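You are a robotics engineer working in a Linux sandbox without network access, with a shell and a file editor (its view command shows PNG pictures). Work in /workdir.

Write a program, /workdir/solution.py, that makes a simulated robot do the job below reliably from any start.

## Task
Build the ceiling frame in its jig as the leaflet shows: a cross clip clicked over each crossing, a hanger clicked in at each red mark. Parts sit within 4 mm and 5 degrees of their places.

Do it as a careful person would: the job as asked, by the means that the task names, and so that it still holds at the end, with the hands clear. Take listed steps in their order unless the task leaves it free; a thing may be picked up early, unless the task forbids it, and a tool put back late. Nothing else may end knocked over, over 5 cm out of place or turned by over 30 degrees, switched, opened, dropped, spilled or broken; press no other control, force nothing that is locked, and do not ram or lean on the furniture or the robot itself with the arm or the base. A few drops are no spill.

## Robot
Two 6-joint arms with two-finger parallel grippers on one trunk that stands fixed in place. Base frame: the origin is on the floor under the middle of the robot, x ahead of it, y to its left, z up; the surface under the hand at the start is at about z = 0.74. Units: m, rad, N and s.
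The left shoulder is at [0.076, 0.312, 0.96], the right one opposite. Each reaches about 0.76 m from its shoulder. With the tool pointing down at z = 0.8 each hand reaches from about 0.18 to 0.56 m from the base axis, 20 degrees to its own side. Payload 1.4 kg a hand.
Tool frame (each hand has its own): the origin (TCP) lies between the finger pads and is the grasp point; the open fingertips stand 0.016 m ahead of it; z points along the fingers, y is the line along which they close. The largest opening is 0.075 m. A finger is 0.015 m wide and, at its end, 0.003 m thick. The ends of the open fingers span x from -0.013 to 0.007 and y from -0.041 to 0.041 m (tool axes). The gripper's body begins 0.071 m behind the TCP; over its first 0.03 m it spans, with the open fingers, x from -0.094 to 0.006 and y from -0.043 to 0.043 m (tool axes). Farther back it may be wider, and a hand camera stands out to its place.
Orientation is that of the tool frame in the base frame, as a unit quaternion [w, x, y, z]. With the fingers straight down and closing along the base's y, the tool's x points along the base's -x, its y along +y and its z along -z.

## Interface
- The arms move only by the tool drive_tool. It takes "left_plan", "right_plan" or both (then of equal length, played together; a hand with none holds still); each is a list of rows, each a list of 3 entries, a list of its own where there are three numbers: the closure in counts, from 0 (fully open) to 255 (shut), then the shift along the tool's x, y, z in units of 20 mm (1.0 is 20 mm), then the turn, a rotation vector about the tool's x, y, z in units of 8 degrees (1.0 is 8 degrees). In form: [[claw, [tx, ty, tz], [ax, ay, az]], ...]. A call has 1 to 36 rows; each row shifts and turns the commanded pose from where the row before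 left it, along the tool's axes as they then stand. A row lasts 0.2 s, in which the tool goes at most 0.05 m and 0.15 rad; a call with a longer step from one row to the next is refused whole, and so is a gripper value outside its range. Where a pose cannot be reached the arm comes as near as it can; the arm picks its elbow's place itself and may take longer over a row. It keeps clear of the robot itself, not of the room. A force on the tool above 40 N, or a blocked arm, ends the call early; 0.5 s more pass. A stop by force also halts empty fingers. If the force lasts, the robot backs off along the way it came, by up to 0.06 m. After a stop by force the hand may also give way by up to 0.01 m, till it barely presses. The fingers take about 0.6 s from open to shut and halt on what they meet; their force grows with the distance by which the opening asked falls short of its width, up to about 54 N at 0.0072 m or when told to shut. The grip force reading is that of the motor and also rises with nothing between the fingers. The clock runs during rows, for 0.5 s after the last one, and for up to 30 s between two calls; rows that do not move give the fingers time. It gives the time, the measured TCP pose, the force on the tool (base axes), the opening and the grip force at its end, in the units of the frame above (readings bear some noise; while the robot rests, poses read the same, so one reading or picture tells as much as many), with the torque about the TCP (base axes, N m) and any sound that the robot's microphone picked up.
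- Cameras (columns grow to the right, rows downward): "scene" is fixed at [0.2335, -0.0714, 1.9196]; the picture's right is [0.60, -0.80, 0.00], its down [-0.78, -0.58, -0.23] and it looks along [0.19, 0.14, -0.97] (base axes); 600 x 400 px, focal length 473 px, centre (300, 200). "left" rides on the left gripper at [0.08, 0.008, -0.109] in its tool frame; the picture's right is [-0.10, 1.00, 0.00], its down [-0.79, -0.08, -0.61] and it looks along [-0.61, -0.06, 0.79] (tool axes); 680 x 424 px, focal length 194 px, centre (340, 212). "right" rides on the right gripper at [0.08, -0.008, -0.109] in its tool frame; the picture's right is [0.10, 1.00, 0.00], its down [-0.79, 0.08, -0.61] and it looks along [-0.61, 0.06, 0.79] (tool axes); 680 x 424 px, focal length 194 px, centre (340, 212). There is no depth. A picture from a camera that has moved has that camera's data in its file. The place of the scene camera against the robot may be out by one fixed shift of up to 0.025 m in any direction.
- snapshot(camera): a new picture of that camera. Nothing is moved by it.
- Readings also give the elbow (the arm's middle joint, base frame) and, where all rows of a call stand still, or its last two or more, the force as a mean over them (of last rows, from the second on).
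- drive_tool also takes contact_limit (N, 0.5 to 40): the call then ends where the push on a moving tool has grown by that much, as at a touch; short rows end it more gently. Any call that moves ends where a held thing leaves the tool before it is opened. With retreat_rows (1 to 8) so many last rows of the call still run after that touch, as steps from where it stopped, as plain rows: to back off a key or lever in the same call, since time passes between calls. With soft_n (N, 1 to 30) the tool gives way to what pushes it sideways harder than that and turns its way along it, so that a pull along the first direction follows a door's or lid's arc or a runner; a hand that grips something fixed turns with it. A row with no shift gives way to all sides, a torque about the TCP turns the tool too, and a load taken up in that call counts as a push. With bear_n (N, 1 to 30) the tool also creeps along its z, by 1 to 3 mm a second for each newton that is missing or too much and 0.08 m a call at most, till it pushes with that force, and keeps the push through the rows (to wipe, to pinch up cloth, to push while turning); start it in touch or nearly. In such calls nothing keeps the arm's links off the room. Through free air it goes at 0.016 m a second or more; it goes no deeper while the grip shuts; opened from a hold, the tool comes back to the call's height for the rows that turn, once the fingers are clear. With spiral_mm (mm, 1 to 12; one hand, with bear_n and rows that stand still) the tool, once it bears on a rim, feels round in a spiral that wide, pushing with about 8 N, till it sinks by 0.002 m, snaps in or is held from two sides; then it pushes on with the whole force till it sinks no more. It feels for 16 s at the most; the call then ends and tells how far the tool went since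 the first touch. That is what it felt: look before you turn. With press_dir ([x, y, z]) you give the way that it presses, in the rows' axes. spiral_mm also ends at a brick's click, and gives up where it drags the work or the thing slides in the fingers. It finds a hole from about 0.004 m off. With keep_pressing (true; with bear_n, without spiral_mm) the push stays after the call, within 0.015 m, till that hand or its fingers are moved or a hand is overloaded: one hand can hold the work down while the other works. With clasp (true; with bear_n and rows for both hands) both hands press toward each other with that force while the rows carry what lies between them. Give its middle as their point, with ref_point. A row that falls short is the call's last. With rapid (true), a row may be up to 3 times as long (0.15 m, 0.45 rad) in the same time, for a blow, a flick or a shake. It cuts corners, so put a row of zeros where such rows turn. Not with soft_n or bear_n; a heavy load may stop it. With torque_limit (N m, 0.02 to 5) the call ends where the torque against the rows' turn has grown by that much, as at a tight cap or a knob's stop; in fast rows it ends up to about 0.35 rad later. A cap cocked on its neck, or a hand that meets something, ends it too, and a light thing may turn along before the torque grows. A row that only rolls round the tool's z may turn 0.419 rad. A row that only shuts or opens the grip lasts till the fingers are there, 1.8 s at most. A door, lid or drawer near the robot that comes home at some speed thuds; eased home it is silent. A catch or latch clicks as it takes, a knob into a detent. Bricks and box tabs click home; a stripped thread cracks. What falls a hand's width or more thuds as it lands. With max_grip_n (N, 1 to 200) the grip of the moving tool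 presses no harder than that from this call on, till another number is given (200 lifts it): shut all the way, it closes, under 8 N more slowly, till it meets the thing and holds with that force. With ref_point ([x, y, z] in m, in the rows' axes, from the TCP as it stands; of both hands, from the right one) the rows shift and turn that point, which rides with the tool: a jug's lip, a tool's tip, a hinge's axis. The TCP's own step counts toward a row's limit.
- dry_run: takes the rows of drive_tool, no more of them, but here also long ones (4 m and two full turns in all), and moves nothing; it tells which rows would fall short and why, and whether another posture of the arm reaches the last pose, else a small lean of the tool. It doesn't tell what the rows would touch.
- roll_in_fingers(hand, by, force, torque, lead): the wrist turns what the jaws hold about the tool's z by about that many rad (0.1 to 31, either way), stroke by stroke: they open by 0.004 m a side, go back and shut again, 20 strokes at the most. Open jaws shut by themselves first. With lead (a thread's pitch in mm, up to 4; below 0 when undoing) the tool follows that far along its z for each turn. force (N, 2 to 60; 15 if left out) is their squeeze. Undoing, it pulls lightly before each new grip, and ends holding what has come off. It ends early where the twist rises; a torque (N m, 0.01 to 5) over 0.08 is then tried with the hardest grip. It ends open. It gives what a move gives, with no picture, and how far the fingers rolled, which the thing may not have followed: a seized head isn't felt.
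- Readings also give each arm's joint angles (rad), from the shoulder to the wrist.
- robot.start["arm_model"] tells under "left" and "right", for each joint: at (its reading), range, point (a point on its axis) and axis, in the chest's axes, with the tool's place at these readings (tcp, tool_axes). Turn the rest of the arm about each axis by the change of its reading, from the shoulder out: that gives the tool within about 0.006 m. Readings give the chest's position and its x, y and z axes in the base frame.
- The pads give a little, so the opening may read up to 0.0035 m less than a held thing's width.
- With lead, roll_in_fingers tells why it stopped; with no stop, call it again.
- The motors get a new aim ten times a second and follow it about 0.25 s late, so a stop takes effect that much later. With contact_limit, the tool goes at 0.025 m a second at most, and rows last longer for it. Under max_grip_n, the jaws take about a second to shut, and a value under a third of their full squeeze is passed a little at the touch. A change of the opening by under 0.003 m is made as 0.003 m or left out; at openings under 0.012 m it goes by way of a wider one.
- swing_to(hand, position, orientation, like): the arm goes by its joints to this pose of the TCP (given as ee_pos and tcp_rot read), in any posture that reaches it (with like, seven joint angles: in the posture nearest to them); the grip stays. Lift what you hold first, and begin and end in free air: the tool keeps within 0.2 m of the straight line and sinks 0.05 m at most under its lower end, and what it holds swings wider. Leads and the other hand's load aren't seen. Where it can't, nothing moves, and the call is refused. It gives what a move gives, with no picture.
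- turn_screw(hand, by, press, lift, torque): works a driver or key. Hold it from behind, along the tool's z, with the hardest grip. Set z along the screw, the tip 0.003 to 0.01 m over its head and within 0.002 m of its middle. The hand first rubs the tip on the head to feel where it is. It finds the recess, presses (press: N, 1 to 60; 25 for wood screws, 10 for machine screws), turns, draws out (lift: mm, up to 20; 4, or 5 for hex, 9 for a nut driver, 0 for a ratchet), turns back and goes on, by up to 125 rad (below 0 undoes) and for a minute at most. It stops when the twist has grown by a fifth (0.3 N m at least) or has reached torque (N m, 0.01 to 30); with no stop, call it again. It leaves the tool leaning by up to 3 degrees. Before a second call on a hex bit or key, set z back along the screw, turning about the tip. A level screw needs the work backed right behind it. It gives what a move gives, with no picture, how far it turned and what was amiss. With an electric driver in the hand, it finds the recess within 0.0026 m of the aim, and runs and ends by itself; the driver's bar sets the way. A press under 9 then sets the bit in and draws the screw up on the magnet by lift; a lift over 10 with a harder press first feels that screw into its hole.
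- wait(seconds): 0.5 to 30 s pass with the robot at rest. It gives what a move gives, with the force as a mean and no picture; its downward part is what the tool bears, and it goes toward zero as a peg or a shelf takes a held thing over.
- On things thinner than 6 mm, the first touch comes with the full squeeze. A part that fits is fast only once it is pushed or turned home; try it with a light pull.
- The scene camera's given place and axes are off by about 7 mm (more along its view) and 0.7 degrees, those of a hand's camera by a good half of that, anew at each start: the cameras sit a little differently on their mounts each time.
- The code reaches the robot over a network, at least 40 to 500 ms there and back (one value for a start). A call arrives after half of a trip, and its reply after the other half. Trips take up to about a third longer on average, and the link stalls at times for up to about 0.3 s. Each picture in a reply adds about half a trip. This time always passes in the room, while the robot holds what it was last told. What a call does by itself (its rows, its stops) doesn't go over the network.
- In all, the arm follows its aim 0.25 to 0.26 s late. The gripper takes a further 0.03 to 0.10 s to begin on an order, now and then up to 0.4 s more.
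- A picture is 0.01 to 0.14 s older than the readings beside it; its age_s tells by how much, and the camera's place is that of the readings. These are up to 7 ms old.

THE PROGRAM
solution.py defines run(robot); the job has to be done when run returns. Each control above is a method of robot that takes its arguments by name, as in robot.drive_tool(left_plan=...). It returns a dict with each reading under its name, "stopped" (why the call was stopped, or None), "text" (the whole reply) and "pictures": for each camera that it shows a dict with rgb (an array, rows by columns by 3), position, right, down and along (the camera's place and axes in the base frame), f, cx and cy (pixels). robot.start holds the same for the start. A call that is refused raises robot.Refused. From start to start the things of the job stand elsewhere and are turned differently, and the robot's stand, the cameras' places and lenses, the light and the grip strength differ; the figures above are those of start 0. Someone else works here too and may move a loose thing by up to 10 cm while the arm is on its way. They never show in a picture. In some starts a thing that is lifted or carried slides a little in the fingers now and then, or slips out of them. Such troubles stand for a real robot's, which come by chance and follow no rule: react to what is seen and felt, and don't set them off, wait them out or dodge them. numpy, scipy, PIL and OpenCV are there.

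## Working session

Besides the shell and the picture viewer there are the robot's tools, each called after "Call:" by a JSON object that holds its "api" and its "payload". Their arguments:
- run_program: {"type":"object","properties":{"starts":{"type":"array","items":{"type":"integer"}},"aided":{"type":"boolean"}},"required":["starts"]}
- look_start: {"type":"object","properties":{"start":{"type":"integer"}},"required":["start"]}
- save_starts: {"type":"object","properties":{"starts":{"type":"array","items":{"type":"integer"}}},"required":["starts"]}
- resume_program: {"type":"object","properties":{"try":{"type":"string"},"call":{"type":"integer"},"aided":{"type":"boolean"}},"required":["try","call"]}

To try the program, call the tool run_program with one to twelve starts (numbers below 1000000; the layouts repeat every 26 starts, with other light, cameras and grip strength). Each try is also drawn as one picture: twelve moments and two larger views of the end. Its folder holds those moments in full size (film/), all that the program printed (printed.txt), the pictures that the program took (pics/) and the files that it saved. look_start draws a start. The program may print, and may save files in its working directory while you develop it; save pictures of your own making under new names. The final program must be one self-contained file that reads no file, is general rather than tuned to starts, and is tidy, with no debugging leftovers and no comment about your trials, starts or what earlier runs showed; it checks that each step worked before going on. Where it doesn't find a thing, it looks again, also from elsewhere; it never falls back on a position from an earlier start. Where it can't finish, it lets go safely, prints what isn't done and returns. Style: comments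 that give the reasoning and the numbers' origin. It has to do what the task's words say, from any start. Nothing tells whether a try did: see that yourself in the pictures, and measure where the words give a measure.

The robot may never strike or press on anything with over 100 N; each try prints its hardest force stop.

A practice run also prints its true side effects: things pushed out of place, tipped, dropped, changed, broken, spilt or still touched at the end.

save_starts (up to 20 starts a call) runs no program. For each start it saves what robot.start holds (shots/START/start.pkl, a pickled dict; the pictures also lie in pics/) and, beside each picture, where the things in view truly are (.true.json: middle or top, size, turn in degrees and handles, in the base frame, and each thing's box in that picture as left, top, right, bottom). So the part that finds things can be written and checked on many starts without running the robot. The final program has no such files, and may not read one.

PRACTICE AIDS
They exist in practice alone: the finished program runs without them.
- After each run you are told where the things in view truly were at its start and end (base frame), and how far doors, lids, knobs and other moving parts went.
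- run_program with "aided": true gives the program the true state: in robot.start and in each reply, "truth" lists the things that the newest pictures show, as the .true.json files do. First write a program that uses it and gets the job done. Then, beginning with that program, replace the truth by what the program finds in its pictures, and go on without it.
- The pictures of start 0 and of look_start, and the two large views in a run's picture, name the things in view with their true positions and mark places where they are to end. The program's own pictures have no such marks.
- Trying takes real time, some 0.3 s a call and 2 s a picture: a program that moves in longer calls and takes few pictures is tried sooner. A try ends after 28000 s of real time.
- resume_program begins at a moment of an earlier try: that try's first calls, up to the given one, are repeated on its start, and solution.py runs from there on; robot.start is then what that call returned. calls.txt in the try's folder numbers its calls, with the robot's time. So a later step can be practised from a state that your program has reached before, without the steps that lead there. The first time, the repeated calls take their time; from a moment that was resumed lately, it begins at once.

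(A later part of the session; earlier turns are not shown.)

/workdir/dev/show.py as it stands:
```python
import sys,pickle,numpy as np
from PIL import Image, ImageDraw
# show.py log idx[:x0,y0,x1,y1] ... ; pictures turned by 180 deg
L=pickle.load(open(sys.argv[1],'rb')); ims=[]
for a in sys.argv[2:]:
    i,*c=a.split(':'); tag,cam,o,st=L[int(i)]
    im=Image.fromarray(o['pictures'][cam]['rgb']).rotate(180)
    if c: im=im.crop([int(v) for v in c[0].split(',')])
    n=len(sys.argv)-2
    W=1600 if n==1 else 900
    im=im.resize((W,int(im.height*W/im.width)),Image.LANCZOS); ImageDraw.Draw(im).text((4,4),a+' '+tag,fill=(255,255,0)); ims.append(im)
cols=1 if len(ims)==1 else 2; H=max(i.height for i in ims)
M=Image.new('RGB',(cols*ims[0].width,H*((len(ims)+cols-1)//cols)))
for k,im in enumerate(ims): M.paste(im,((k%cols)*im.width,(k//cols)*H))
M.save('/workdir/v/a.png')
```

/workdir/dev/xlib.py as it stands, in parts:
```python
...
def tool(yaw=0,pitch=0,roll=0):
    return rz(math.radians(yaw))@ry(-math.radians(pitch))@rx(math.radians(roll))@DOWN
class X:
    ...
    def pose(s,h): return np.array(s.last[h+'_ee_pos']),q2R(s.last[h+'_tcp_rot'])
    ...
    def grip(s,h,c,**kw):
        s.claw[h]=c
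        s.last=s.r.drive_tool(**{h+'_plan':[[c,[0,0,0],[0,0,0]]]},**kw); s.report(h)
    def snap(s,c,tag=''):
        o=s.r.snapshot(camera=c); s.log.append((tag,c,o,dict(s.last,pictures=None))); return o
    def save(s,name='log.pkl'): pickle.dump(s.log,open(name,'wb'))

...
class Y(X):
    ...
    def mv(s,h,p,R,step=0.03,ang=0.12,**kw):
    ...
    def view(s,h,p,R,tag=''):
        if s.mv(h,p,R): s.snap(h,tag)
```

View /workdir/v/a.png

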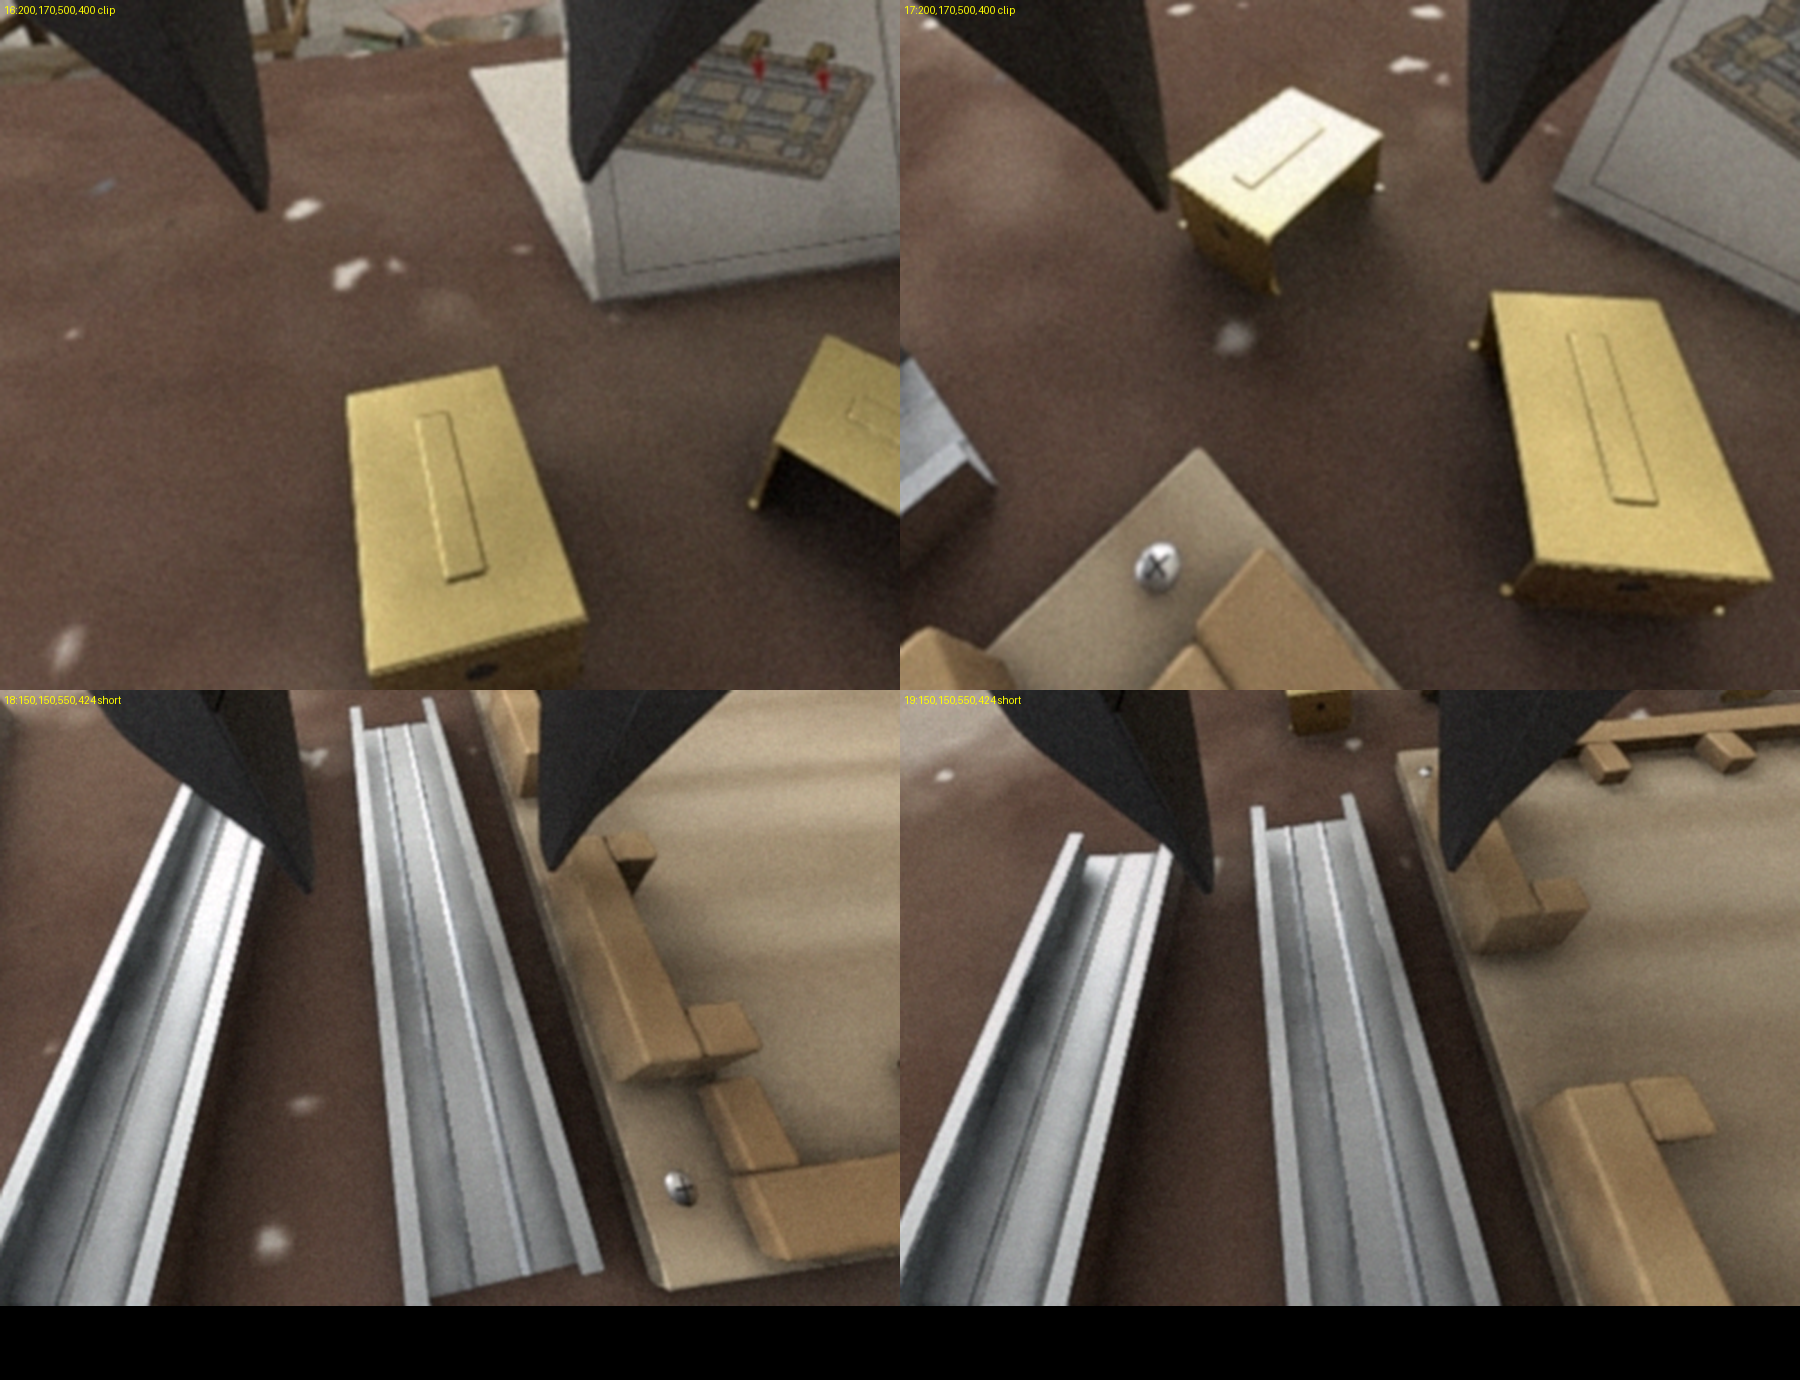

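```bash
cd /workdir; cat > solution.py <<'EOF'
import sys,os,time; sys.path.insert(0,'/workdir/dev')
from xlib import *
def run(robot):
    t0=time.time()
    x=Y(robot)
    x.mv('left',[0.35,0.2,0.9],tool())
    print('small steps')
    for d in [(0.001,0,0)]*8+[(-0.001,0,0)]*10+[(0,0,-0.001)]*8+[(0,0,0.001)]*10+[(0,0.001,0)]*6+[(0,-0.001,0)]*8:
        R=x.pose('left')[1]
        x.last=robot.drive_tool(left_plan=[[0,(R.T@np.array(d)/0.02).tolist(),[0,0,0]]])
        print(d,x.last['left_ee_pos'],x.last['left_joint angles'],x.last['left_force'])
    print('time',time.time()-t0)
    rng=np.random.default_rng(1)
    for p,R in [([0.42,0.19,0.95],tool(0,-10)),([0.35,0.19,0.86],tool(0,0)),([0.5,0.19,0.85],tool(0,10)),([0.42,0.31,0.83],tool(0,0)),([0.42,0.07,0.83],tool(0,0)),
                ([0.42,0.1,0.84],tool(-90,0)),([0.42,0.0,0.85],tool(-90,20)),([0.42,0.3,0.84],tool(90,0)),([0.32,0.19,0.83],tool(-120,0)),([0.32,0.3,0.83],tool(100,0)),
                ([0.47,0.12,0.84],tool(-60,10)),([0.42,0.19,0.93],tool(-90,0)),([0.42,0.19,0.95],tool(0,-10)),([0.3,0.25,0.85],tool(0,0)),([0.48,0.3,0.81],tool(30,10))]:
        x.view('left',p,R,'jig')
    print('time',time.time()-t0)
    x.mv('left',[0.42,0.17,0.95],tool(0,0))
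    x.view('right',[0.40,0.0,1.02],tool(70,40),'other')
    x.snap('left','other')
    x.mv('left',[0.42,0.17,0.95],tool(80,0)); x.snap('right','other')
    x.grip('left',255); x.snap('left','closed'); x.snap('right','other')
    x.grip('left',128); x.snap('left','half')
    x.grip('left',0)
    x.mv('left',[0.3,0.45,0.95],tool(0,0))
    for p,R in [([0.40,0.05,0.9],tool(30,0)),([0.40,0.12,0.86],tool(90,20)),([0.46,0.1,0.85],tool(60,30)),([0.33,0.1,0.84],tool(90,0)),([0.33,0.1,0.84],tool(140,0)),([0.46,0.05,0.84],tool(0,20)),([0.35,0.2,0.85],tool(90,30))]:
        x.view('right',p,R,'jig')
    x.grip('right',255); x.snap('right','closed')
    x.mv('right',[0.6,-0.3,0.95],tool(0,50))
    x.mv('right',[0.72,-0.45,0.88],tool(-10,75))
    print('camera contact test')
    for i in range(10):
        R=x.pose('right')[1]
        x.last=robot.drive_tool(right_plan=[[255,(R.T@np.array([0,0,-0.005])/0.02).tolist(),[0,0,0]]]*2,contact_limit=10)
        p,R=x.pose('right'); print(p,'cam',p+R@[0.08,-0.008,-0.109],x.last['right_force'],x.last['right_torque'],x.last['stopped'])
        if x.last['stopped']: print(x.last['text']); break
    x.snap('right','low'); x.snap('scene','low')
    x.mv('right',[0.6,-0.3,0.95],tool(0,50))
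    print('time',time.time()-t0)
    x.save()
EOF
```

```text
(no output)
```

Call:
{"api": "run_program", "payload": {"starts": [7]}}

```text
start 7: the program ran to its end; ended at 136 s after 114 calls; force stops 0; side effects: none; picture: runs/006_start7/film.png
truly, at the start (base frame, m): short ceiling channel middle [0.384, 0.431, 0.749], turned 1.0 degrees; short ceiling channel middle [0.391, 0.508, 0.749], turned 5.0 degrees; short ceiling channel middle [0.377, 0.662, 0.749], turned -41.0 degrees; long ceiling channel middle [0.414, -0.061, 0.749], turned 3.0 degrees; long ceiling channel middle [0.392, -0.15, 0.749], turned 1.0 degrees; gold cross clip middle [0.568, 0.435, 0.755], turned -144.0 degrees; gold cross clip middle [0.601, 0.36, 0.755], turned -85.0 degrees; gold cross clip middle [0.615, 0.282, 0.755], turned 21.0 degrees; gold cross clip middle [0.598, 0.212, 0.755], turned -164.0 degrees; gold cross clip middle [0.605, 0.107, 0.755], turned 39.0 degrees; gold cross clip middle [0.643, -0.137, 0.755], turned -62.0 degrees; ceiling hanger middle [0.316, -0.315, 0.753], turned -99.0 degrees; ceiling hanger middle [0.378, -0.274, 0.753], turned 88.0 degrees; ceiling hanger middle [0.452, -0.252, 0.753], turned 82.0 degrees; ceiling hanger middle [0.585, -0.25, 0.753], turned -16.0 degrees
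truly, at the end (base frame, m): short ceiling channel middle [0.384, 0.431, 0.749], turned 1.0 degrees; short ceiling channel middle [0.391, 0.508, 0.749], turned 5.0 degrees; short ceiling channel middle [0.377, 0.662, 0.749], turned -41.0 degrees; long ceiling channel middle [0.414, -0.061, 0.749], turned 3.0 degrees; long ceiling channel middle [0.392, -0.15, 0.749], turned 1.0 degrees; gold cross clip middle [0.568, 0.435, 0.755], turned -144.0 degrees; gold cross clip middle [0.601, 0.36, 0.755], turned -85.0 degrees; gold cross clip middle [0.615, 0.282, 0.755], turned 21.0 degrees; gold cross clip middle [0.598, 0.212, 0.755], turned -164.0 degrees; gold cross clip middle [0.605, 0.107, 0.755], turned 39.0 degrees; gold cross clip middle [0.643, -0.137, 0.755], turned -62.0 degrees; ceiling hanger middle [0.316, -0.315, 0.753], turned -99.0 degrees; ceiling hanger middle [0.378, -0.274, 0.753], turned 88.0 degrees; ceiling hanger middle [0.452, -0.252, 0.753], turned 82.0 degrees; ceiling hanger middle [0.585, -0.25, 0.753], turned -16.0 degrees
-0.3   0.95] err mm [ 2.5  2.5 -5.2] deg [-0.2353  0.3056  0.7758] F [3.2, -0.1, 0.3] q [0.003, 0.483, 0.0, 1.567, 0.225, 1.567, -0.009] op 0.0 None []
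right t 123.1 cmd [ 0.72 -0.45  0.88] err mm [-1.9 -0.6  4.2] deg [ 0.0994  0.0785 -0.4813] F [-1.4, 0.1, 1.1] q [-0.237, 0.951, 0.0, 1.372, -0.49, 1.518, -0.012] op 0.0 None []
camera contact test
[ 0.7184 -0.4512  0.8749] cam [ 0.5929 -0.436   0.8262] [-1.1, 0.9, 1.3] [0.0, 0.03, -0.03] None
[ 0.7195 -0.4513  0.8683] cam [ 0.5946 -0.4364  0.818 ] [-1.9, 0.1, 0.5] [0.01, 0.02, 0.02] None
[ 0.7193 -0.4514  0.859 ] cam [ 0.5944 -0.4365  0.8087] [-0.3, 0.3, 1.1] [-0.02, 0.02, -0.01] None
[ 0.7187 -0.4506  0.8452] cam [ 0.5934 -0.4357  0.796 ] [-0.7, -0.4, 0.9] [0.02, 0.01, 0.0] None
[ 0.7184 -0.4511  0.8345] cam [ 0.5932 -0.436   0.7851] [-3.5, 0.1, 1.5] [-0.02, 0.0, 0.02] None
[ 0.7186 -0.449   0.8256] cam [ 0.5934 -0.4345  0.776 ] [-2.0, 0.2, 0.8] [-0.01, -0.03, 0.02] None
[ 0.7182 -0.4486  0.8144] cam [ 0.5928 -0.4337  0.7654] [-4.8, 0.7, 1.7] [0.03, 0.0, 0.01] None
[ 0.7196 -0.451   0.8118] cam [ 0.5948 -0.4358  0.7615] [-2.8, 0.5, 2.4] [0.02, 0.28, 0.0] None
[ 0.7238 -0.4504  0.8152] cam [ 0.5998 -0.4358  0.7627] [1.5, -0.6, 1.8] [0.09, 0.29, -0.05] stopped in row 2 (right hand): the force on the tool changed by as much as was asked; the commanded pose now lies on the row's line, as far along as the tool got
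t: 132.4
left_ee_pos: [0.3003, 0.4498, 0.9514]
left_tcp_rot: [0.001, 0.0, 1.0, 0.0]
left_force: [-0.3, 0.3, 1.8]
left_torque: [0.03, -0.01, 0.0]
left_opening: 0.0749
left_gripper_force: 0.0
left_joint angles: [-0.485, 0.19, 0.0, 1.73, 1.22, 1.569, -0.485]
left_elbow: [0.122, 0.3329, 1.219]
right_ee_pos: [0.7238, -0.4504, 0.8152]
right_tcp_rot: [0.617, 0.071, 0.782, -0.057]
right_force: [1.5, -0.6, 1.8]
right_torque: [0.09, 0.29, -0.05]
right_opening: 0.0
right_gripper_force: 32.4
right_joint angles: [-0.234, 1.138, 0.0, 1.344, -0.677, 1.518, -0.014]
right_elbow: [0.313, -0.36, 1.0709]
right joints allow a turn about the tool's z of: [2.094, -1.92]
chest position: [0.0002, -0.0, 0.9601]
chest axes: [[1.0, 0.0, 0.0], [0.0, 1.0, 0.0], [0.0, 0.0, 1.0]]
stopped in row 2 (right hand): the force on the tool changed by as much as was asked; the commanded pose now lies on the row's line, as far along as the tool got
right t 135.7 cmd [ 0.6  -0.3   0.95] err mm [ 2.2 -3.2 -0.7] deg [ 0.2007 -0.0546 -0.1593] F [3.4, 0.0, 0.2] q [-0.007, 0.476, 0.0, 1.564, 0.23, 1.566, 0.0] op 0.0 None []
time 151.8977346420288
```

```bash
cd /workdir; cat runs/006_start7/printed.txt | cut -c1-230
```

```text
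left t 3.4 cmd [0.35 0.2  0.9 ] err mm [-1.  -2.   1.3] deg [-0.4584 -0.2292  0.1146] F [-2.2, 0.1, 0.6] q [0.293, 0.325, 0.0, 1.761, 1.051, 1.566, 0.295] op 0.0749 None []
small steps
(0.001, 0, 0) [0.3491, 0.1986, 0.9002] [0.293, 0.33, 0.0, 1.761, 1.051, 1.564, 0.293] [-3.8, 0.4, -0.4]
(0.001, 0, 0) [0.3499, 0.198, 0.8997] [0.293, 0.333, 0.0, 1.756, 1.051, 1.564, 0.293] [-1.3, 0.7, -0.5]
(0.001, 0, 0) [0.3512, 0.1985, 0.9006] [0.291, 0.335, 0.0, 1.752, 1.052, 1.564, 0.293] [-2.7, 1.1, -1.0]
(0.001, 0, 0) [0.3521, 0.1979, 0.9003] [0.291, 0.339, 0.0, 1.747, 1.051, 1.564, 0.293] [-1.4, 0.2, -0.3]
(0.001, 0, 0) [0.353, 0.1978, 0.9006] [0.291, 0.34, 0.0, 1.744, 1.052, 1.564, 0.293] [-0.3, 0.2, -0.4]
(0.001, 0, 0) [0.3545, 0.1979, 0.8997] [0.29, 0.347, 0.0, 1.737, 1.052, 1.564, 0.291] [-0.6, 0.5, -0.6]
(0.001, 0, 0) [0.3562, 0.1976, 0.9001] [0.29, 0.353, 0.0, 1.728, 1.058, 1.564, 0.291] [-1.9, 0.5, 0.0]
(0.001, 0, 0) [0.3563, 0.1975, 0.9002] [0.29, 0.353, 0.0, 1.728, 1.056, 1.564, 0.291] [-1.4, -0.1, -0.9]
(-0.001, 0, 0) [0.3564, 0.1975, 0.9002] [0.29, 0.353, 0.0, 1.728, 1.056, 1.564, 0.291] [-0.4, -0.2, 0.2]
(-0.001, 0, 0) [0.3564, 0.1973, 0.9003] [0.29, 0.353, 0.0, 1.728, 1.056, 1.564, 0.291] [0.3, 1.0, -0.4]
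(-0.001, 0, 0) [0.3545, 0.1978, 0.8992] [0.29, 0.353, 0.0, 1.735, 1.054, 1.564, 0.291] [0.4, 0.2, 0.3]
(-0.001, 0, 0) [0.3541, 0.1974, 0.8992] [0.291, 0.353, 0.0, 1.735, 1.056, 1.564, 0.293] [1.2, -0.3, -0.1]
(-0.001, 0, 0) [0.3534, 0.1976, 0.899] [0.291, 0.349, 0.0, 1.738, 1.056, 1.564, 0.291] [1.7, -0.8, 0.1]
(-0.001, 0, 0) [0.351, 0.1986, 0.8983] [0.291, 0.344, 0.0, 1.751, 1.052, 1.564, 0.291] [-0.5, -0.7, 0.2]
(-0.001, 0, 0) [0.351, 0.1985, 0.8983] [0.291, 0.344, 0.0, 1.751, 1.052, 1.564, 0.293] [0.5, -0.2, 0.2]
(-0.001, 0, 0) [0.3501, 0.1993, 0.8985] [0.29, 0.339, 0.0, 1.754, 1.052, 1.564, 0.291] [2.3, -0.7, 0.9]
(-0.001, 0, 0) [0.3491, 0.1987, 0.8987] [0.293, 0.337, 0.0, 1.758, 1.052, 1.564, 0.293] [0.2, -0.2, -0.5]
(-0.001, 0, 0) [0.3481, 0.199, 0.8991] [0.293, 0.332, 0.0, 1.761, 1.052, 1.564, 0.293] [0.8, -0.2, 0.8]
(0, 0, -0.001) [0.3471, 0.1987, 0.8977] [0.295, 0.33, 0.0, 1.77, 1.045, 1.566, 0.293] [0.6, -0.4, 0.3]
(0, 0, -0.001) [0.347, 0.1988, 0.8978] [0.295, 0.33, 0.0, 1.77, 1.045, 1.566, 0.293] [0.6, 0.7, 0.6]
(0, 0, -0.001) [0.347, 0.1989, 0.8966] [0.293, 0.33, 0.0, 1.773, 1.04, 1.566, 0.293] [1.0, -0.2, -1.0]
(0, 0, -0.001) [0.3474, 0.1987, 0.8957] [0.293, 0.33, 0.0, 1.777, 1.035, 1.566, 0.293] [0.6, 0.1, 0.5]
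(0, 0, -0.001) [0.3479, 0.1991, 0.8955] [0.291, 0.33, 0.0, 1.778, 1.033, 1.566, 0.293] [2.0, -0.4, -0.4]
(0, 0, -0.001) [0.3471, 0.1991, 0.8944] [0.293, 0.33, 0.0, 1.782, 1.03, 1.566, 0.293] [0.7, -0.6, -0.2]
(0, 0, -0.001) [0.348, 0.1986, 0.8937] [0.293, 0.332, 0.0, 1.784, 1.025, 1.566, 0.293] [0.3, -0.2, 0.5]
(0, 0, -0.001) [0.3474, 0.1987, 0.893] [0.293, 0.332, 0.0, 1.787, 1.021, 1.566, 0.293] [0.1, -0.5, -0.3]
(0, 0, 0.001) [0.3472, 0.1987, 0.8932] [0.293, 0.33, 0.0, 1.787, 1.023, 1.566, 0.293] [0.4, 0.0, 0.3]
(0, 0, 0.001) [0.347, 0.1988, 0.8933] [0.293, 0.33, 0.0, 1.787, 1.025, 1.566, 0.293] [-0.3, -0.6, -0.6]
(0, 0, 0.001) [0.3471, 0.1988, 0.8932] [0.293, 0.33, 0.0, 1.787, 1.025, 1.566, 0.293] [-0.1, -0.4, -0.2]
(0, 0, 0.001) [0.3465, 0.1992, 0.8936] [0.293, 0.33, 0.0, 1.787, 1.026, 1.566, 0.295] [0.7, -0.4, -0.3]
(0, 0, 0.001) [0.3462, 0.1986, 0.8944] [0.295, 0.33, 0.0, 1.784, 1.03, 1.566, 0.295] [0.2, -0.1, -0.8]
(0, 0, 0.001) [0.346, 0.1988, 0.8953] [0.295, 0.33, 0.0, 1.782, 1.035, 1.566, 0.295] [-0.7, -0.5, 0.0]
(0, 0, 0.001) [0.3468, 0.1984, 0.8965] [0.295, 0.33, 0.0, 1.775, 1.04, 1.566, 0.295] [0.5, 0.1, -0.9]
(0, 0, 0.001) [0.3464, 0.1991, 0.8973] [0.293, 0.328, 0.0, 1.775, 1.044, 1.566, 0.295] [0.0, 0.5, -0.5]
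(0, 0, 0.001) [0.3474, 0.1988, 0.8986] [0.293, 0.328, 0.0, 1.77, 1.047, 1.566, 0.295] [0.5, 0.4, -0.1]
(0, 0, 0.001) [0.346, 0.1985, 0.8993] [0.295, 0.326, 0.0, 1.768, 1.052, 1.566, 0.295] [0.5, -0.1, -1.0]
(0, 0.001, 0) [0.3469, 0.1992, 0.8999] [0.293, 0.325, 0.0, 1.768, 1.051, 1.566, 0.295] [0.5, 0.4, -0.3]
(0, 0.001, 0) [0.3469, 0.1997, 0.9] [0.291, 0.325, 0.0, 1.768, 1.051, 1.566, 0.293] [1.6, -0.2, -0.2]
(0, 0.001, 0) [0.347, 0.2004, 0.8999] [0.29, 0.325, 0.0, 1.768, 1.051, 1.566, 0.291] [0.6, -0.6, -0.2]
(0, 0.001, 0) [0.3475, 0.2011, 0.9005] [0.286, 0.321, 0.0, 1.768, 1.051, 1.566, 0.29] [0.6, -0.4, -0.5]
(0, 0.001, 0) [0.3477, 0.2019, 0.9005] [0.284, 0.321, 0.0, 1.77, 1.051, 1.566, 0.286] [0.9, -0.2, -0.6]
(0, 0.001, 0) [0.348, 0.2032, 0.9004] [0.281, 0.321, 0.0, 1.77, 1.051, 1.566, 0.283] [0.7, -0.3, 0.0]
(0, -0.001, 0) [0.3474, 0.2027, 0.9006] [0.283, 0.321, 0.0, 1.768, 1.052, 1.566, 0.284] [-0.7, 0.0, -0.7]
(0, -0.001, 0) [0.3475, 0.2026, 0.9006] [0.283, 0.321, 0.0, 1.768, 1.052, 1.566, 0.284] [0.5, 0.6, 0.2]
(0, -0.001, 0) [0.3475, 0.2022, 0.9005] [0.284, 0.323, 0.0, 1.768, 1.052, 1.566, 0.284] [-0.8, -0.3, -0.6]
(0, -0.001, 0) [0.3472, 0.2014, 0.9005] [0.286, 0.323, 0.0, 1.768, 1.052, 1.566, 0.286] [-0.4, -0.4, -0.2]
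(0, -0.001, 0) [0.347, 0.2006, 0.9007] [0.29, 0.323, 0.0, 1.768, 1.052, 1.566, 0.29] [0.4, 0.3, -1.2]
(0, -0.001, 0) [0.347, 0.2006, 0.9007] [0.29, 0.323, 0.0, 1.768, 1.052, 1.566, 0.29] [0.0, -0.5, 0.0]
(0, -0.001, 0) [0.3468, 0.1995, 0.9008] [0.293, 0.323, 0.0, 1.768, 1.052, 1.566, 0.291] [1.4, 0.9, 0.8]
(0, -0.001, 0) [0.3463, 0.1984, 0.9011] [0.295, 0.323, 0.0, 1.766, 1.054, 1.566, 0.295] [-0.4, 0.0, -0.3]
time 43.70997095108032
UNREACHABLE left [0.42 0.19 0.95] 0.05513858155617039 [0.2496 0.8002 0.862  1.5059 1.5279 0.2456]
left t 44.4 cmd [0.35 0.19 0.86] err mm [ 1.4 -2.3  3.4] deg [-0.3438 -0.3438  0.    ] F [0.0, 0.3, 0.8] q [0.319, 0.391, 0.0, 1.827, 0.916, 1.566, 0.319] op 0.0749 None []
left t 46.8 cmd [0.5  0.19 0.85] err mm [-1.5 -0.7 -1. ] deg [0.4568 0.13   0.04  ] F [-3.3, 0.7, -0.7] q [0.241, 0.794, 0.0, 1.225, 0.958, 1.62, 0.237] op 0.0749 None []
left t 48.7 cmd [0.42 0.31 0.83] err mm [ 1.4  0.9 -2.8] deg [ 0.4584  0.3438 -0.2292] F [3.2, 0.0, 0.0] q [-0.023, 0.641, 0.0, 1.599, 0.909, 1.578, -0.026] op 0.0749 None []
left t 51.2 cmd [0.42 0.07 0.83] err mm [0.2 1.2 3.7] deg [-0.4584 -0.8021 -0.3438] F [-3.0, 1.1, -0.7] q [0.515, 0.838, 0.0, 1.222, 1.066, 1.571, 0.51] op 0.0749 None []
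left t 56.0 cmd [0.42 0.1  0.84] err mm [-2.3 -0.8 -3. ] deg [0.2431 0.7293 0.6483] F [3.6, -2.8, 0.1] q [0.599, 0.737, 0.0, 1.391, 1.026, 1.567, -0.962] op 0.0749 None []
left t 57.6 cmd [0.42 0.   0.85] err mm [-0.2  2.7  2.2] deg [ 0.3031 -0.1877 -0.1314] F [1.7, -1.3, -0.6] q [0.667, 0.731, 0.0, 1.323, 0.869, 1.304, -0.878] op 0.0749 None []
UNREACHABLE left [0.42 0.3  0.84] 0.8351995266112888 [-0.0751 -0.0006  2.4348  0.6735  1.5084 -2.0295]
left t 60.8 cmd [0.32 0.19 0.83] err mm [-1.2 -3.8 -1.6] deg [-0.5266  0.225   0.1006] F [1.0, -0.5, -0.5] q [0.564, 0.218, 0.0, 2.224, 0.698, 1.56, -1.529] op 0.0749 None []
UNREACHABLE left [0.32 0.3  0.83] 0.7699816950858203 [-0.031  -0.355   2.743   0.7517  1.5706 -2.0295]
left t 63.9 cmd [0.47 0.12 0.84] err mm [0.9 0.  0.8] deg [ 0.2841 -0.6712 -0.7394] F [1.0, 0.1, -0.5] q [0.435, 0.77, 0.0, 1.299, 0.923, 1.478, -0.618] op 0.0749 None []
left t 66.0 cmd [0.42 0.19 0.93] err mm [-1.1 -3.3 -1.6] deg [-0.4052  0.4052  0.6483] F [3.0, -2.0, 1.0] q [0.408, 0.482, 0.0, 1.428, 1.236, 1.562, -1.154] op 0.0749 None []
UNREACHABLE left [0.42 0.19 0.95] 0.055138581556169575 [0.2496 0.8002 0.862  1.5059 1.5279 0.2456]
left t 70.3 cmd [0.3  0.25 0.85] err mm [0.8 2.7 0.2] deg [ 0.3438  0.3438 -0.6875] F [2.9, -0.2, -0.3] q [0.169, 0.202, 0.0, 2.143, 0.803, 1.576, 0.155] op 0.0749 None []
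left t 72.7 cmd [0.48 0.3  0.81] err mm [-1.2 -0.9  3. ] deg [-0.3101 -0.4183 -0.0159] F [-0.9, -1.0, 0.0] q [-0.017, 0.695, 0.0, 1.546, 0.74, 1.649, 0.503] op 0.0749 None []
time 82.86518359184265
left t 75.2 cmd [0.42 0.17 0.95] err mm [ 0.9  2.8 -5.5] deg [0.4584 0.5729 0.9167] F [-3.0, 1.1, -1.9] q [0.305, 0.628, 0.0, 1.14, 1.386, 1.576, 0.321] op 0.0749 None []
right t 79.4 cmd [0.4  0.   1.02] err mm [ 0.8 -2.6  0. ] deg [-0.3141  0.0053 -0.8327] F [-2.0, -1.7, -2.1] q [0.63, 0.293, 0.0, 1.422, 0.819, 1.216, -0.464] op 0.0749 None []
left t 83.8 cmd [0.42 0.17 0.95] err mm [ 0.3 -2.2  1.4] deg [-0.0878 -0.0737 -0.873 ] F [1.2, -1.0, 0.0] q [0.236, 0.417, 0.0, 1.433, 1.29, 1.569, 1.618] op 0.0749 None []
left t 85.2 cmd [0.42 0.17 0.95] err mm [-0.4 -1.6  0.8] deg [-0.3088  0.1897 -0.3889] F [0.4, -0.3, -0.5] q [0.234, 0.415, 0.0, 1.438, 1.29, 1.566, 1.623] op 0.0 None []
left t 86.5 cmd [0.42 0.17 0.95] err mm [-0.4 -1.9  0.8] deg [-0.3088  0.1897 -0.5503] F [0.7, -0.1, -0.3] q [0.234, 0.415, 0.0, 1.438, 1.29, 1.566, 1.623] op 0.037 None []
left t 87.6 cmd [0.42 0.17 0.95] err mm [ 0.5 -1.2  1.2] deg [-0.4108 -0.0454 -0.3889] F [0.4, -0.1, 0.2] q [0.232, 0.414, 0.0, 1.44, 1.286, 1.564, 1.621] op 0.0749 None []
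left t 93.6 cmd [0.3  0.45 0.95] err mm [ 1.3 -0.2  1.9] deg [ 0.1146 -0.2292 -0.1146] F [3.1, 1.5, 0.4] q [-0.483, 0.192, 0.0, 1.726, 1.218, 1.571, -0.485] op 0.0749 None []
UNREACHABLE right [0.4  0.05 0.9 ] 0.1300156825253192 [0.7771 1.346  0.33   1.5059 1.5707 0.2544]
right t 96.4 cmd [0.4  0.12 0.86] err mm [-0.5  1.7  3. ] deg [ 0.7764 -0.1502  0.3849] F [-4.0, -5.6, -0.4] q [0.873, 1.103, 0.0, 0.604, 1.152, 1.34, -0.672] op 0.0749 None []
right t 98.3 cmd [0.46 0.1  0.85] err mm [-2.7  1.  -7.4] deg [-0.8035  0.5594  0.5704] F [-0.1, -0.1, 0.1] q [0.768, 0.979, 0.0, 0.963, 0.712, 1.431, -0.253] op 0.0749 None []
right t 101.1 cmd [0.33 0.1  0.84] err mm [ 1.7 -0.8  0.4] deg [ 0.4052 -0.2431 -1.1345] F [2.9, 3.4, 0.4] q [1.019, 1.218, 0.0, 0.473, 1.442, 1.571, -0.532] op 0.0749 None []
right t 104.0 cmd [0.33 0.1  0.84] err mm [ 0.1 -0.7 -0.6] deg [-0.7933  0.1667  0.2297] F [1.9, 2.7, -0.6] q [1.066, 0.99, 0.0, 0.923, 1.243, 1.574, -1.381] op 0.0749 None []
right t 110.4 cmd [0.46 0.05 0.84] err mm [-1.4  3.7  3.8] deg [ 0.5182 -0.1687  1.0227] F [-4.2, -4.4, -0.5] q [0.744, 1.038, 0.0, 0.805, 1.025, 1.796, 0.696] op 0.0749 None []
right t 114.1 cmd [0.35 0.2  0.85] err mm [ 3.8 -1.1  1.5] deg [-0.0797 -0.6513 -1.0135] F [0.1, 0.6, -0.3] q [1.002, 1.094, 0.0, 0.707, 0.88, 1.316, -0.494] op 0.0749 None []
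right t 115.4 cmd [0.35 0.2  0.85] err mm [2.8 0.3 1.2] deg [ 0.1761 -0.2809 -0.8305] F [0.2, -0.3, -0.6] q [1.002, 1.098, 0.0, 0.702, 0.881, 1.307, -0.494] op 0.0 None []
right t 120.5 cmd [ 0.6  -0.3   0.95] err mm [ 2.5  2.5 -5.2] deg [-0.2353  0.3056  0.7758] F [3.2, -0.1, 0.3] q [0.003, 0.483, 0.0, 1.567, 0.225, 1.567, -0.009] op 0.0 None []
right t 123.1 cmd [ 0.72 -0.45  0.88] err mm [-1.9 -0.6  4.2] deg [ 0.0994  0.0785 -0.4813] F [-1.4, 0.1, 1.1] q [-0.237, 0.951, 0.0, 1.372, -0.49, 1.518, -0.012] op 0.0 None []
camera contact test
[ 0.7184 -0.4512  0.8749] cam [ 0.5929 -0.436   0.8262] [-1.1, 0.9, 1.3] [0.0, 0.03, -0.03] None
[ 0.7195 -0.4513  0.8683] cam [ 0.5946 -0.4364  0.818 ] [-1.9, 0.1, 0.5] [0.01, 0.02, 0.02] None
[ 0.7193 -0.4514  0.859 ] cam [ 0.5944 -0.4365  0.8087] [-0.3, 0.3, 1.1] [-0.02, 0.02, -0.01] None
[ 0.7187 -0.4506  0.8452] cam [ 0.5934 -0.4357  0.796 ] [-0.7, -0.4, 0.9] [0.02, 0.01, 0.0] None
[ 0.7184 -0.4511  0.8345] cam [ 0.5932 -0.436   0.7851] [-3.5, 0.1, 1.5] [-0.02, 0.0, 0.02] None
[ 0.7186 -0.449   0.8256] cam [ 0.5934 -0.4345  0.776 ] [-2.0, 0.2, 0.8] [-0.01, -0.03, 0.02] None
[ 0.7182 -0.4486  0.8144] cam [ 0.5928 -0.4337  0.7654] [-4.8, 0.7, 1.7] [0.03, 0.0, 0.01] None
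[ 0.7196 -0.451   0.8118] cam [ 0.5948 -0.4358  0.7615] [-2.8, 0.5, 2.4] [0.02, 0.28, 0.0] None
[ 0.7238 -0.4504  0.8152] cam [ 0.5998 -0.4358  0.7627] [1.5, -0.6, 1.8] [0.09, 0.29, -0.05] stopped in row 2 (right hand): the force on the tool changed by as much as was asked; the commanded pose now lies on the row's line, as f
t: 132.4
left_ee_pos: [0.3003, 0.4498, 0.9514]
left_tcp_rot: [0.001, 0.0, 1.0, 0.0]
left_force: [-0.3, 0.3, 1.8]
left_torque: [0.03, -0.01, 0.0]
left_opening: 0.0749
left_gripper_force: 0.0
left_joint angles: [-0.485, 0.19, 0.0, 1.73, 1.22, 1.569, -0.485]
left_elbow: [0.122, 0.3329, 1.219]
right_ee_pos: [0.7238, -0.4504, 0.8152]
right_tcp_rot: [0.617, 0.071, 0.782, -0.057]
right_force: [1.5, -0.6, 1.8]
right_torque: [0.09, 0.29, -0.05]
right_opening: 0.0
right_gripper_force: 32.4
right_joint angles: [-0.234, 1.138, 0.0, 1.344, -0.677, 1.518, -0.014]
right_elbow: [0.313, -0.36, 1.0709]
right joints allow a turn about the tool's z of: [2.094, -1.92]
chest position: [0.0002, -0.0, 0.9601]
chest axes: [[1.0, 0.0, 0.0], [0.0, 1.0, 0.0], [0.0, 0.0, 1.0]]
stopped in row 2 (right hand): the force on the tool changed by as much as was asked; the commanded pose now lies on the row's line, as far along as the tool got
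right t 135.7 cmd [ 0.6  -0.3   0.95] err mm [ 2.2 -3.2 -0.7] deg [ 0.2007 -0.0546 -0.1593] F [3.4, 0.0, 0.2] q [-0.007, 0.476, 0.0, 1.564, 0.23, 1.566, 0.0] op 0.0 None []
time 151.8977346420288
```

```bash
cd /workdir; python3 -c "
import pickle
L=pickle.load(open('runs/006_start7/log.pkl','rb'))
print([(i,l[0],l[1]) for i,l in enumerate(L)])"; python3 dev/show.py runs/006_start7/log.pkl 11 12 13 14 15 16
```

```text
[(0, 'jig', 'left'), (1, 'jig', 'left'), (2, 'jig', 'left'), (3, 'jig', 'left'), (4, 'jig', 'left'), (5, 'jig', 'left'), (6, 'jig', 'left'), (7, 'jig', 'left'), (8, 'jig', 'left'), (9, 'jig', 'left'), (10, 'jig', 'left'), (11, 'other', 'right'), (12, 'other', 'left'), (13, 'other', 'right'), (14, 'closed', 'left'), (15, 'other', 'right'), (16, 'half', 'left'), (17, 'jig', 'right'), (18, 'jig', 'right'), (19, 'jig', 'right'), (20, 'jig', 'right'), (21, 'jig', 'right'), (22, 'jig', 'right'), (23, 'closed', 'right'), (24, 'low', 'right'), (25, 'low', 'scene')]
```

View /workdir/v/a.png

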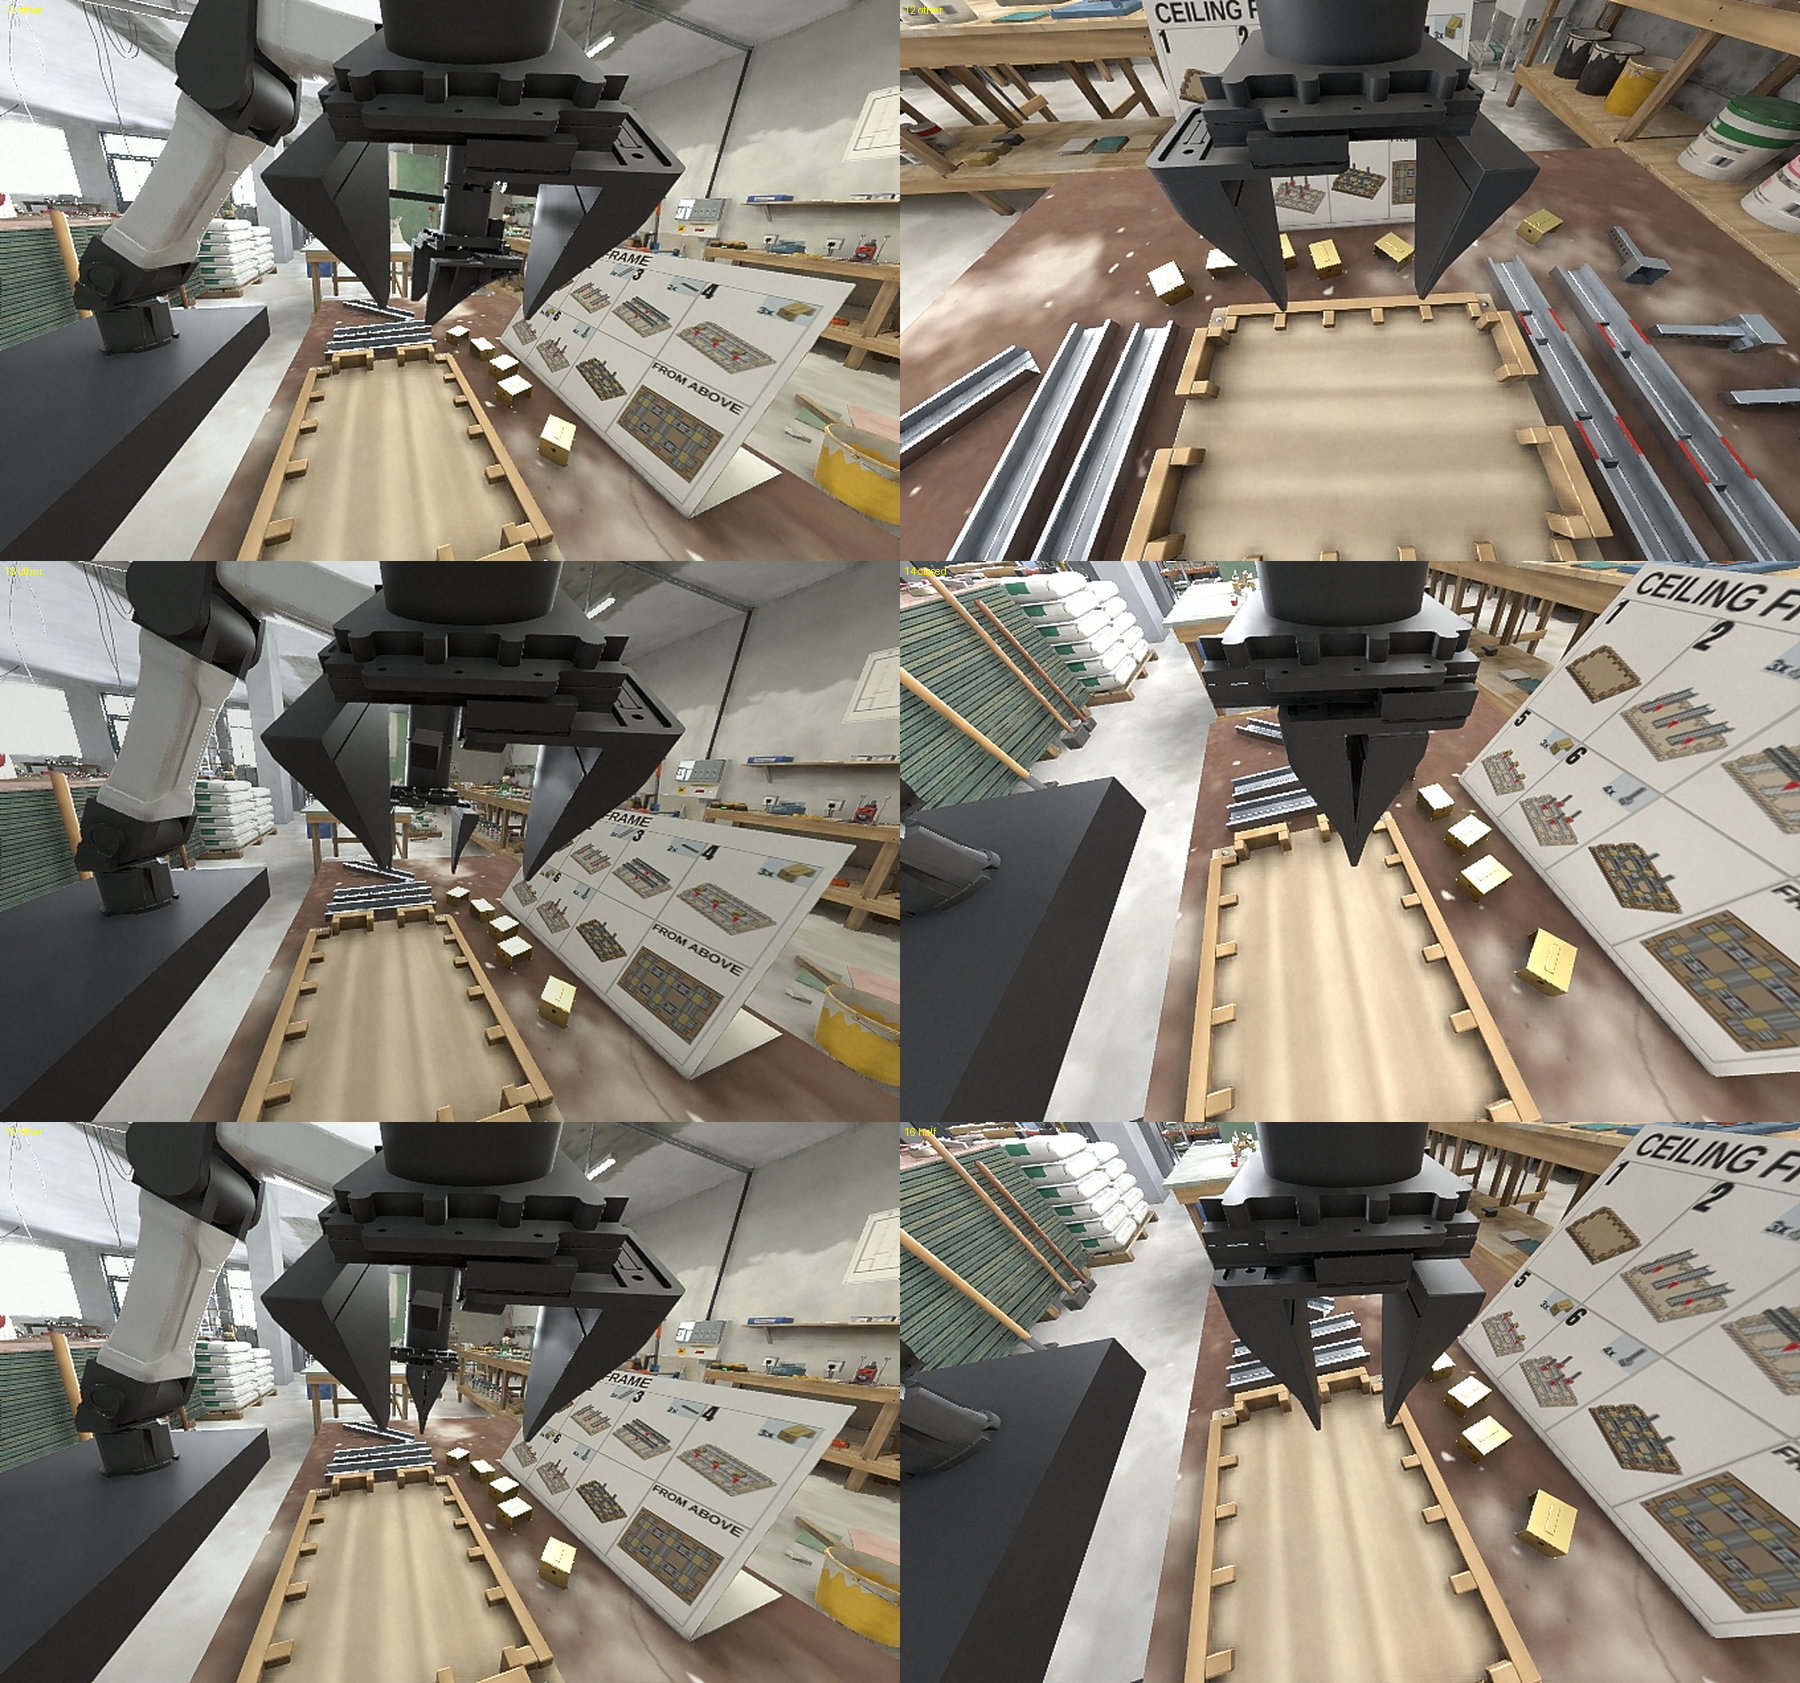

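```bash
cd /workdir; cat > dev/rect.py <<'EOF'
import pickle,numpy as np,cv2
from PIL import Image
def proj(p,P):
    d=P-p['position']; z=d@p['along']
    return np.stack([p['cx']+p['f']*(d@p['right'])/z,p['cy']+p['f']*(d@p['down'])/z],-1)
def rect(p,x0,x1,y0,y1,z,res):
    xs=np.arange(x1,x0,-res);ys=np.arange(y1,y0,-res)
    X,Y=np.meshgrid(xs,ys,indexing='ij'); uv=proj(p,np.stack([X,Y,0*X+z],-1)).astype(np.float32)
    return cv2.remap(p['rgb'],uv[...,0]-0.5,uv[...,1]-0.5,cv2.INTER_CUBIC)
if __name__=='__main__':
    s=pickle.load(open('shots/7/start.pkl','rb'))
    im=rect(s['pictures']['scene'],0.24,0.60,-0.12,0.46,0.765,0.0004).copy()
    for x in np.arange(0.24,0.6,0.02):
        v=int((0.6-x)/0.0004); cv2.line(im,(0,v),(25,v),(0,255,0)); cv2.putText(im,'%.2f'%x,(28,v+4),0,0.4,(0,255,0))
    for y in np.arange(-0.12,0.46,0.02):
        u=int((0.46-y)/0.0004); cv2.line(im,(u,0),(u,25),(0,255,0)); cv2.putText(im,'%.2f'%y,(u-15,38),0,0.4,(0,255,0))
    Image.fromarray(im).save('v/b.png')
EOF
python3 dev/rect.py; python3 dev/show.py runs/006_start7/log.pkl 11:270,100,430,260 7 2 21
```

```text
(no output)
```

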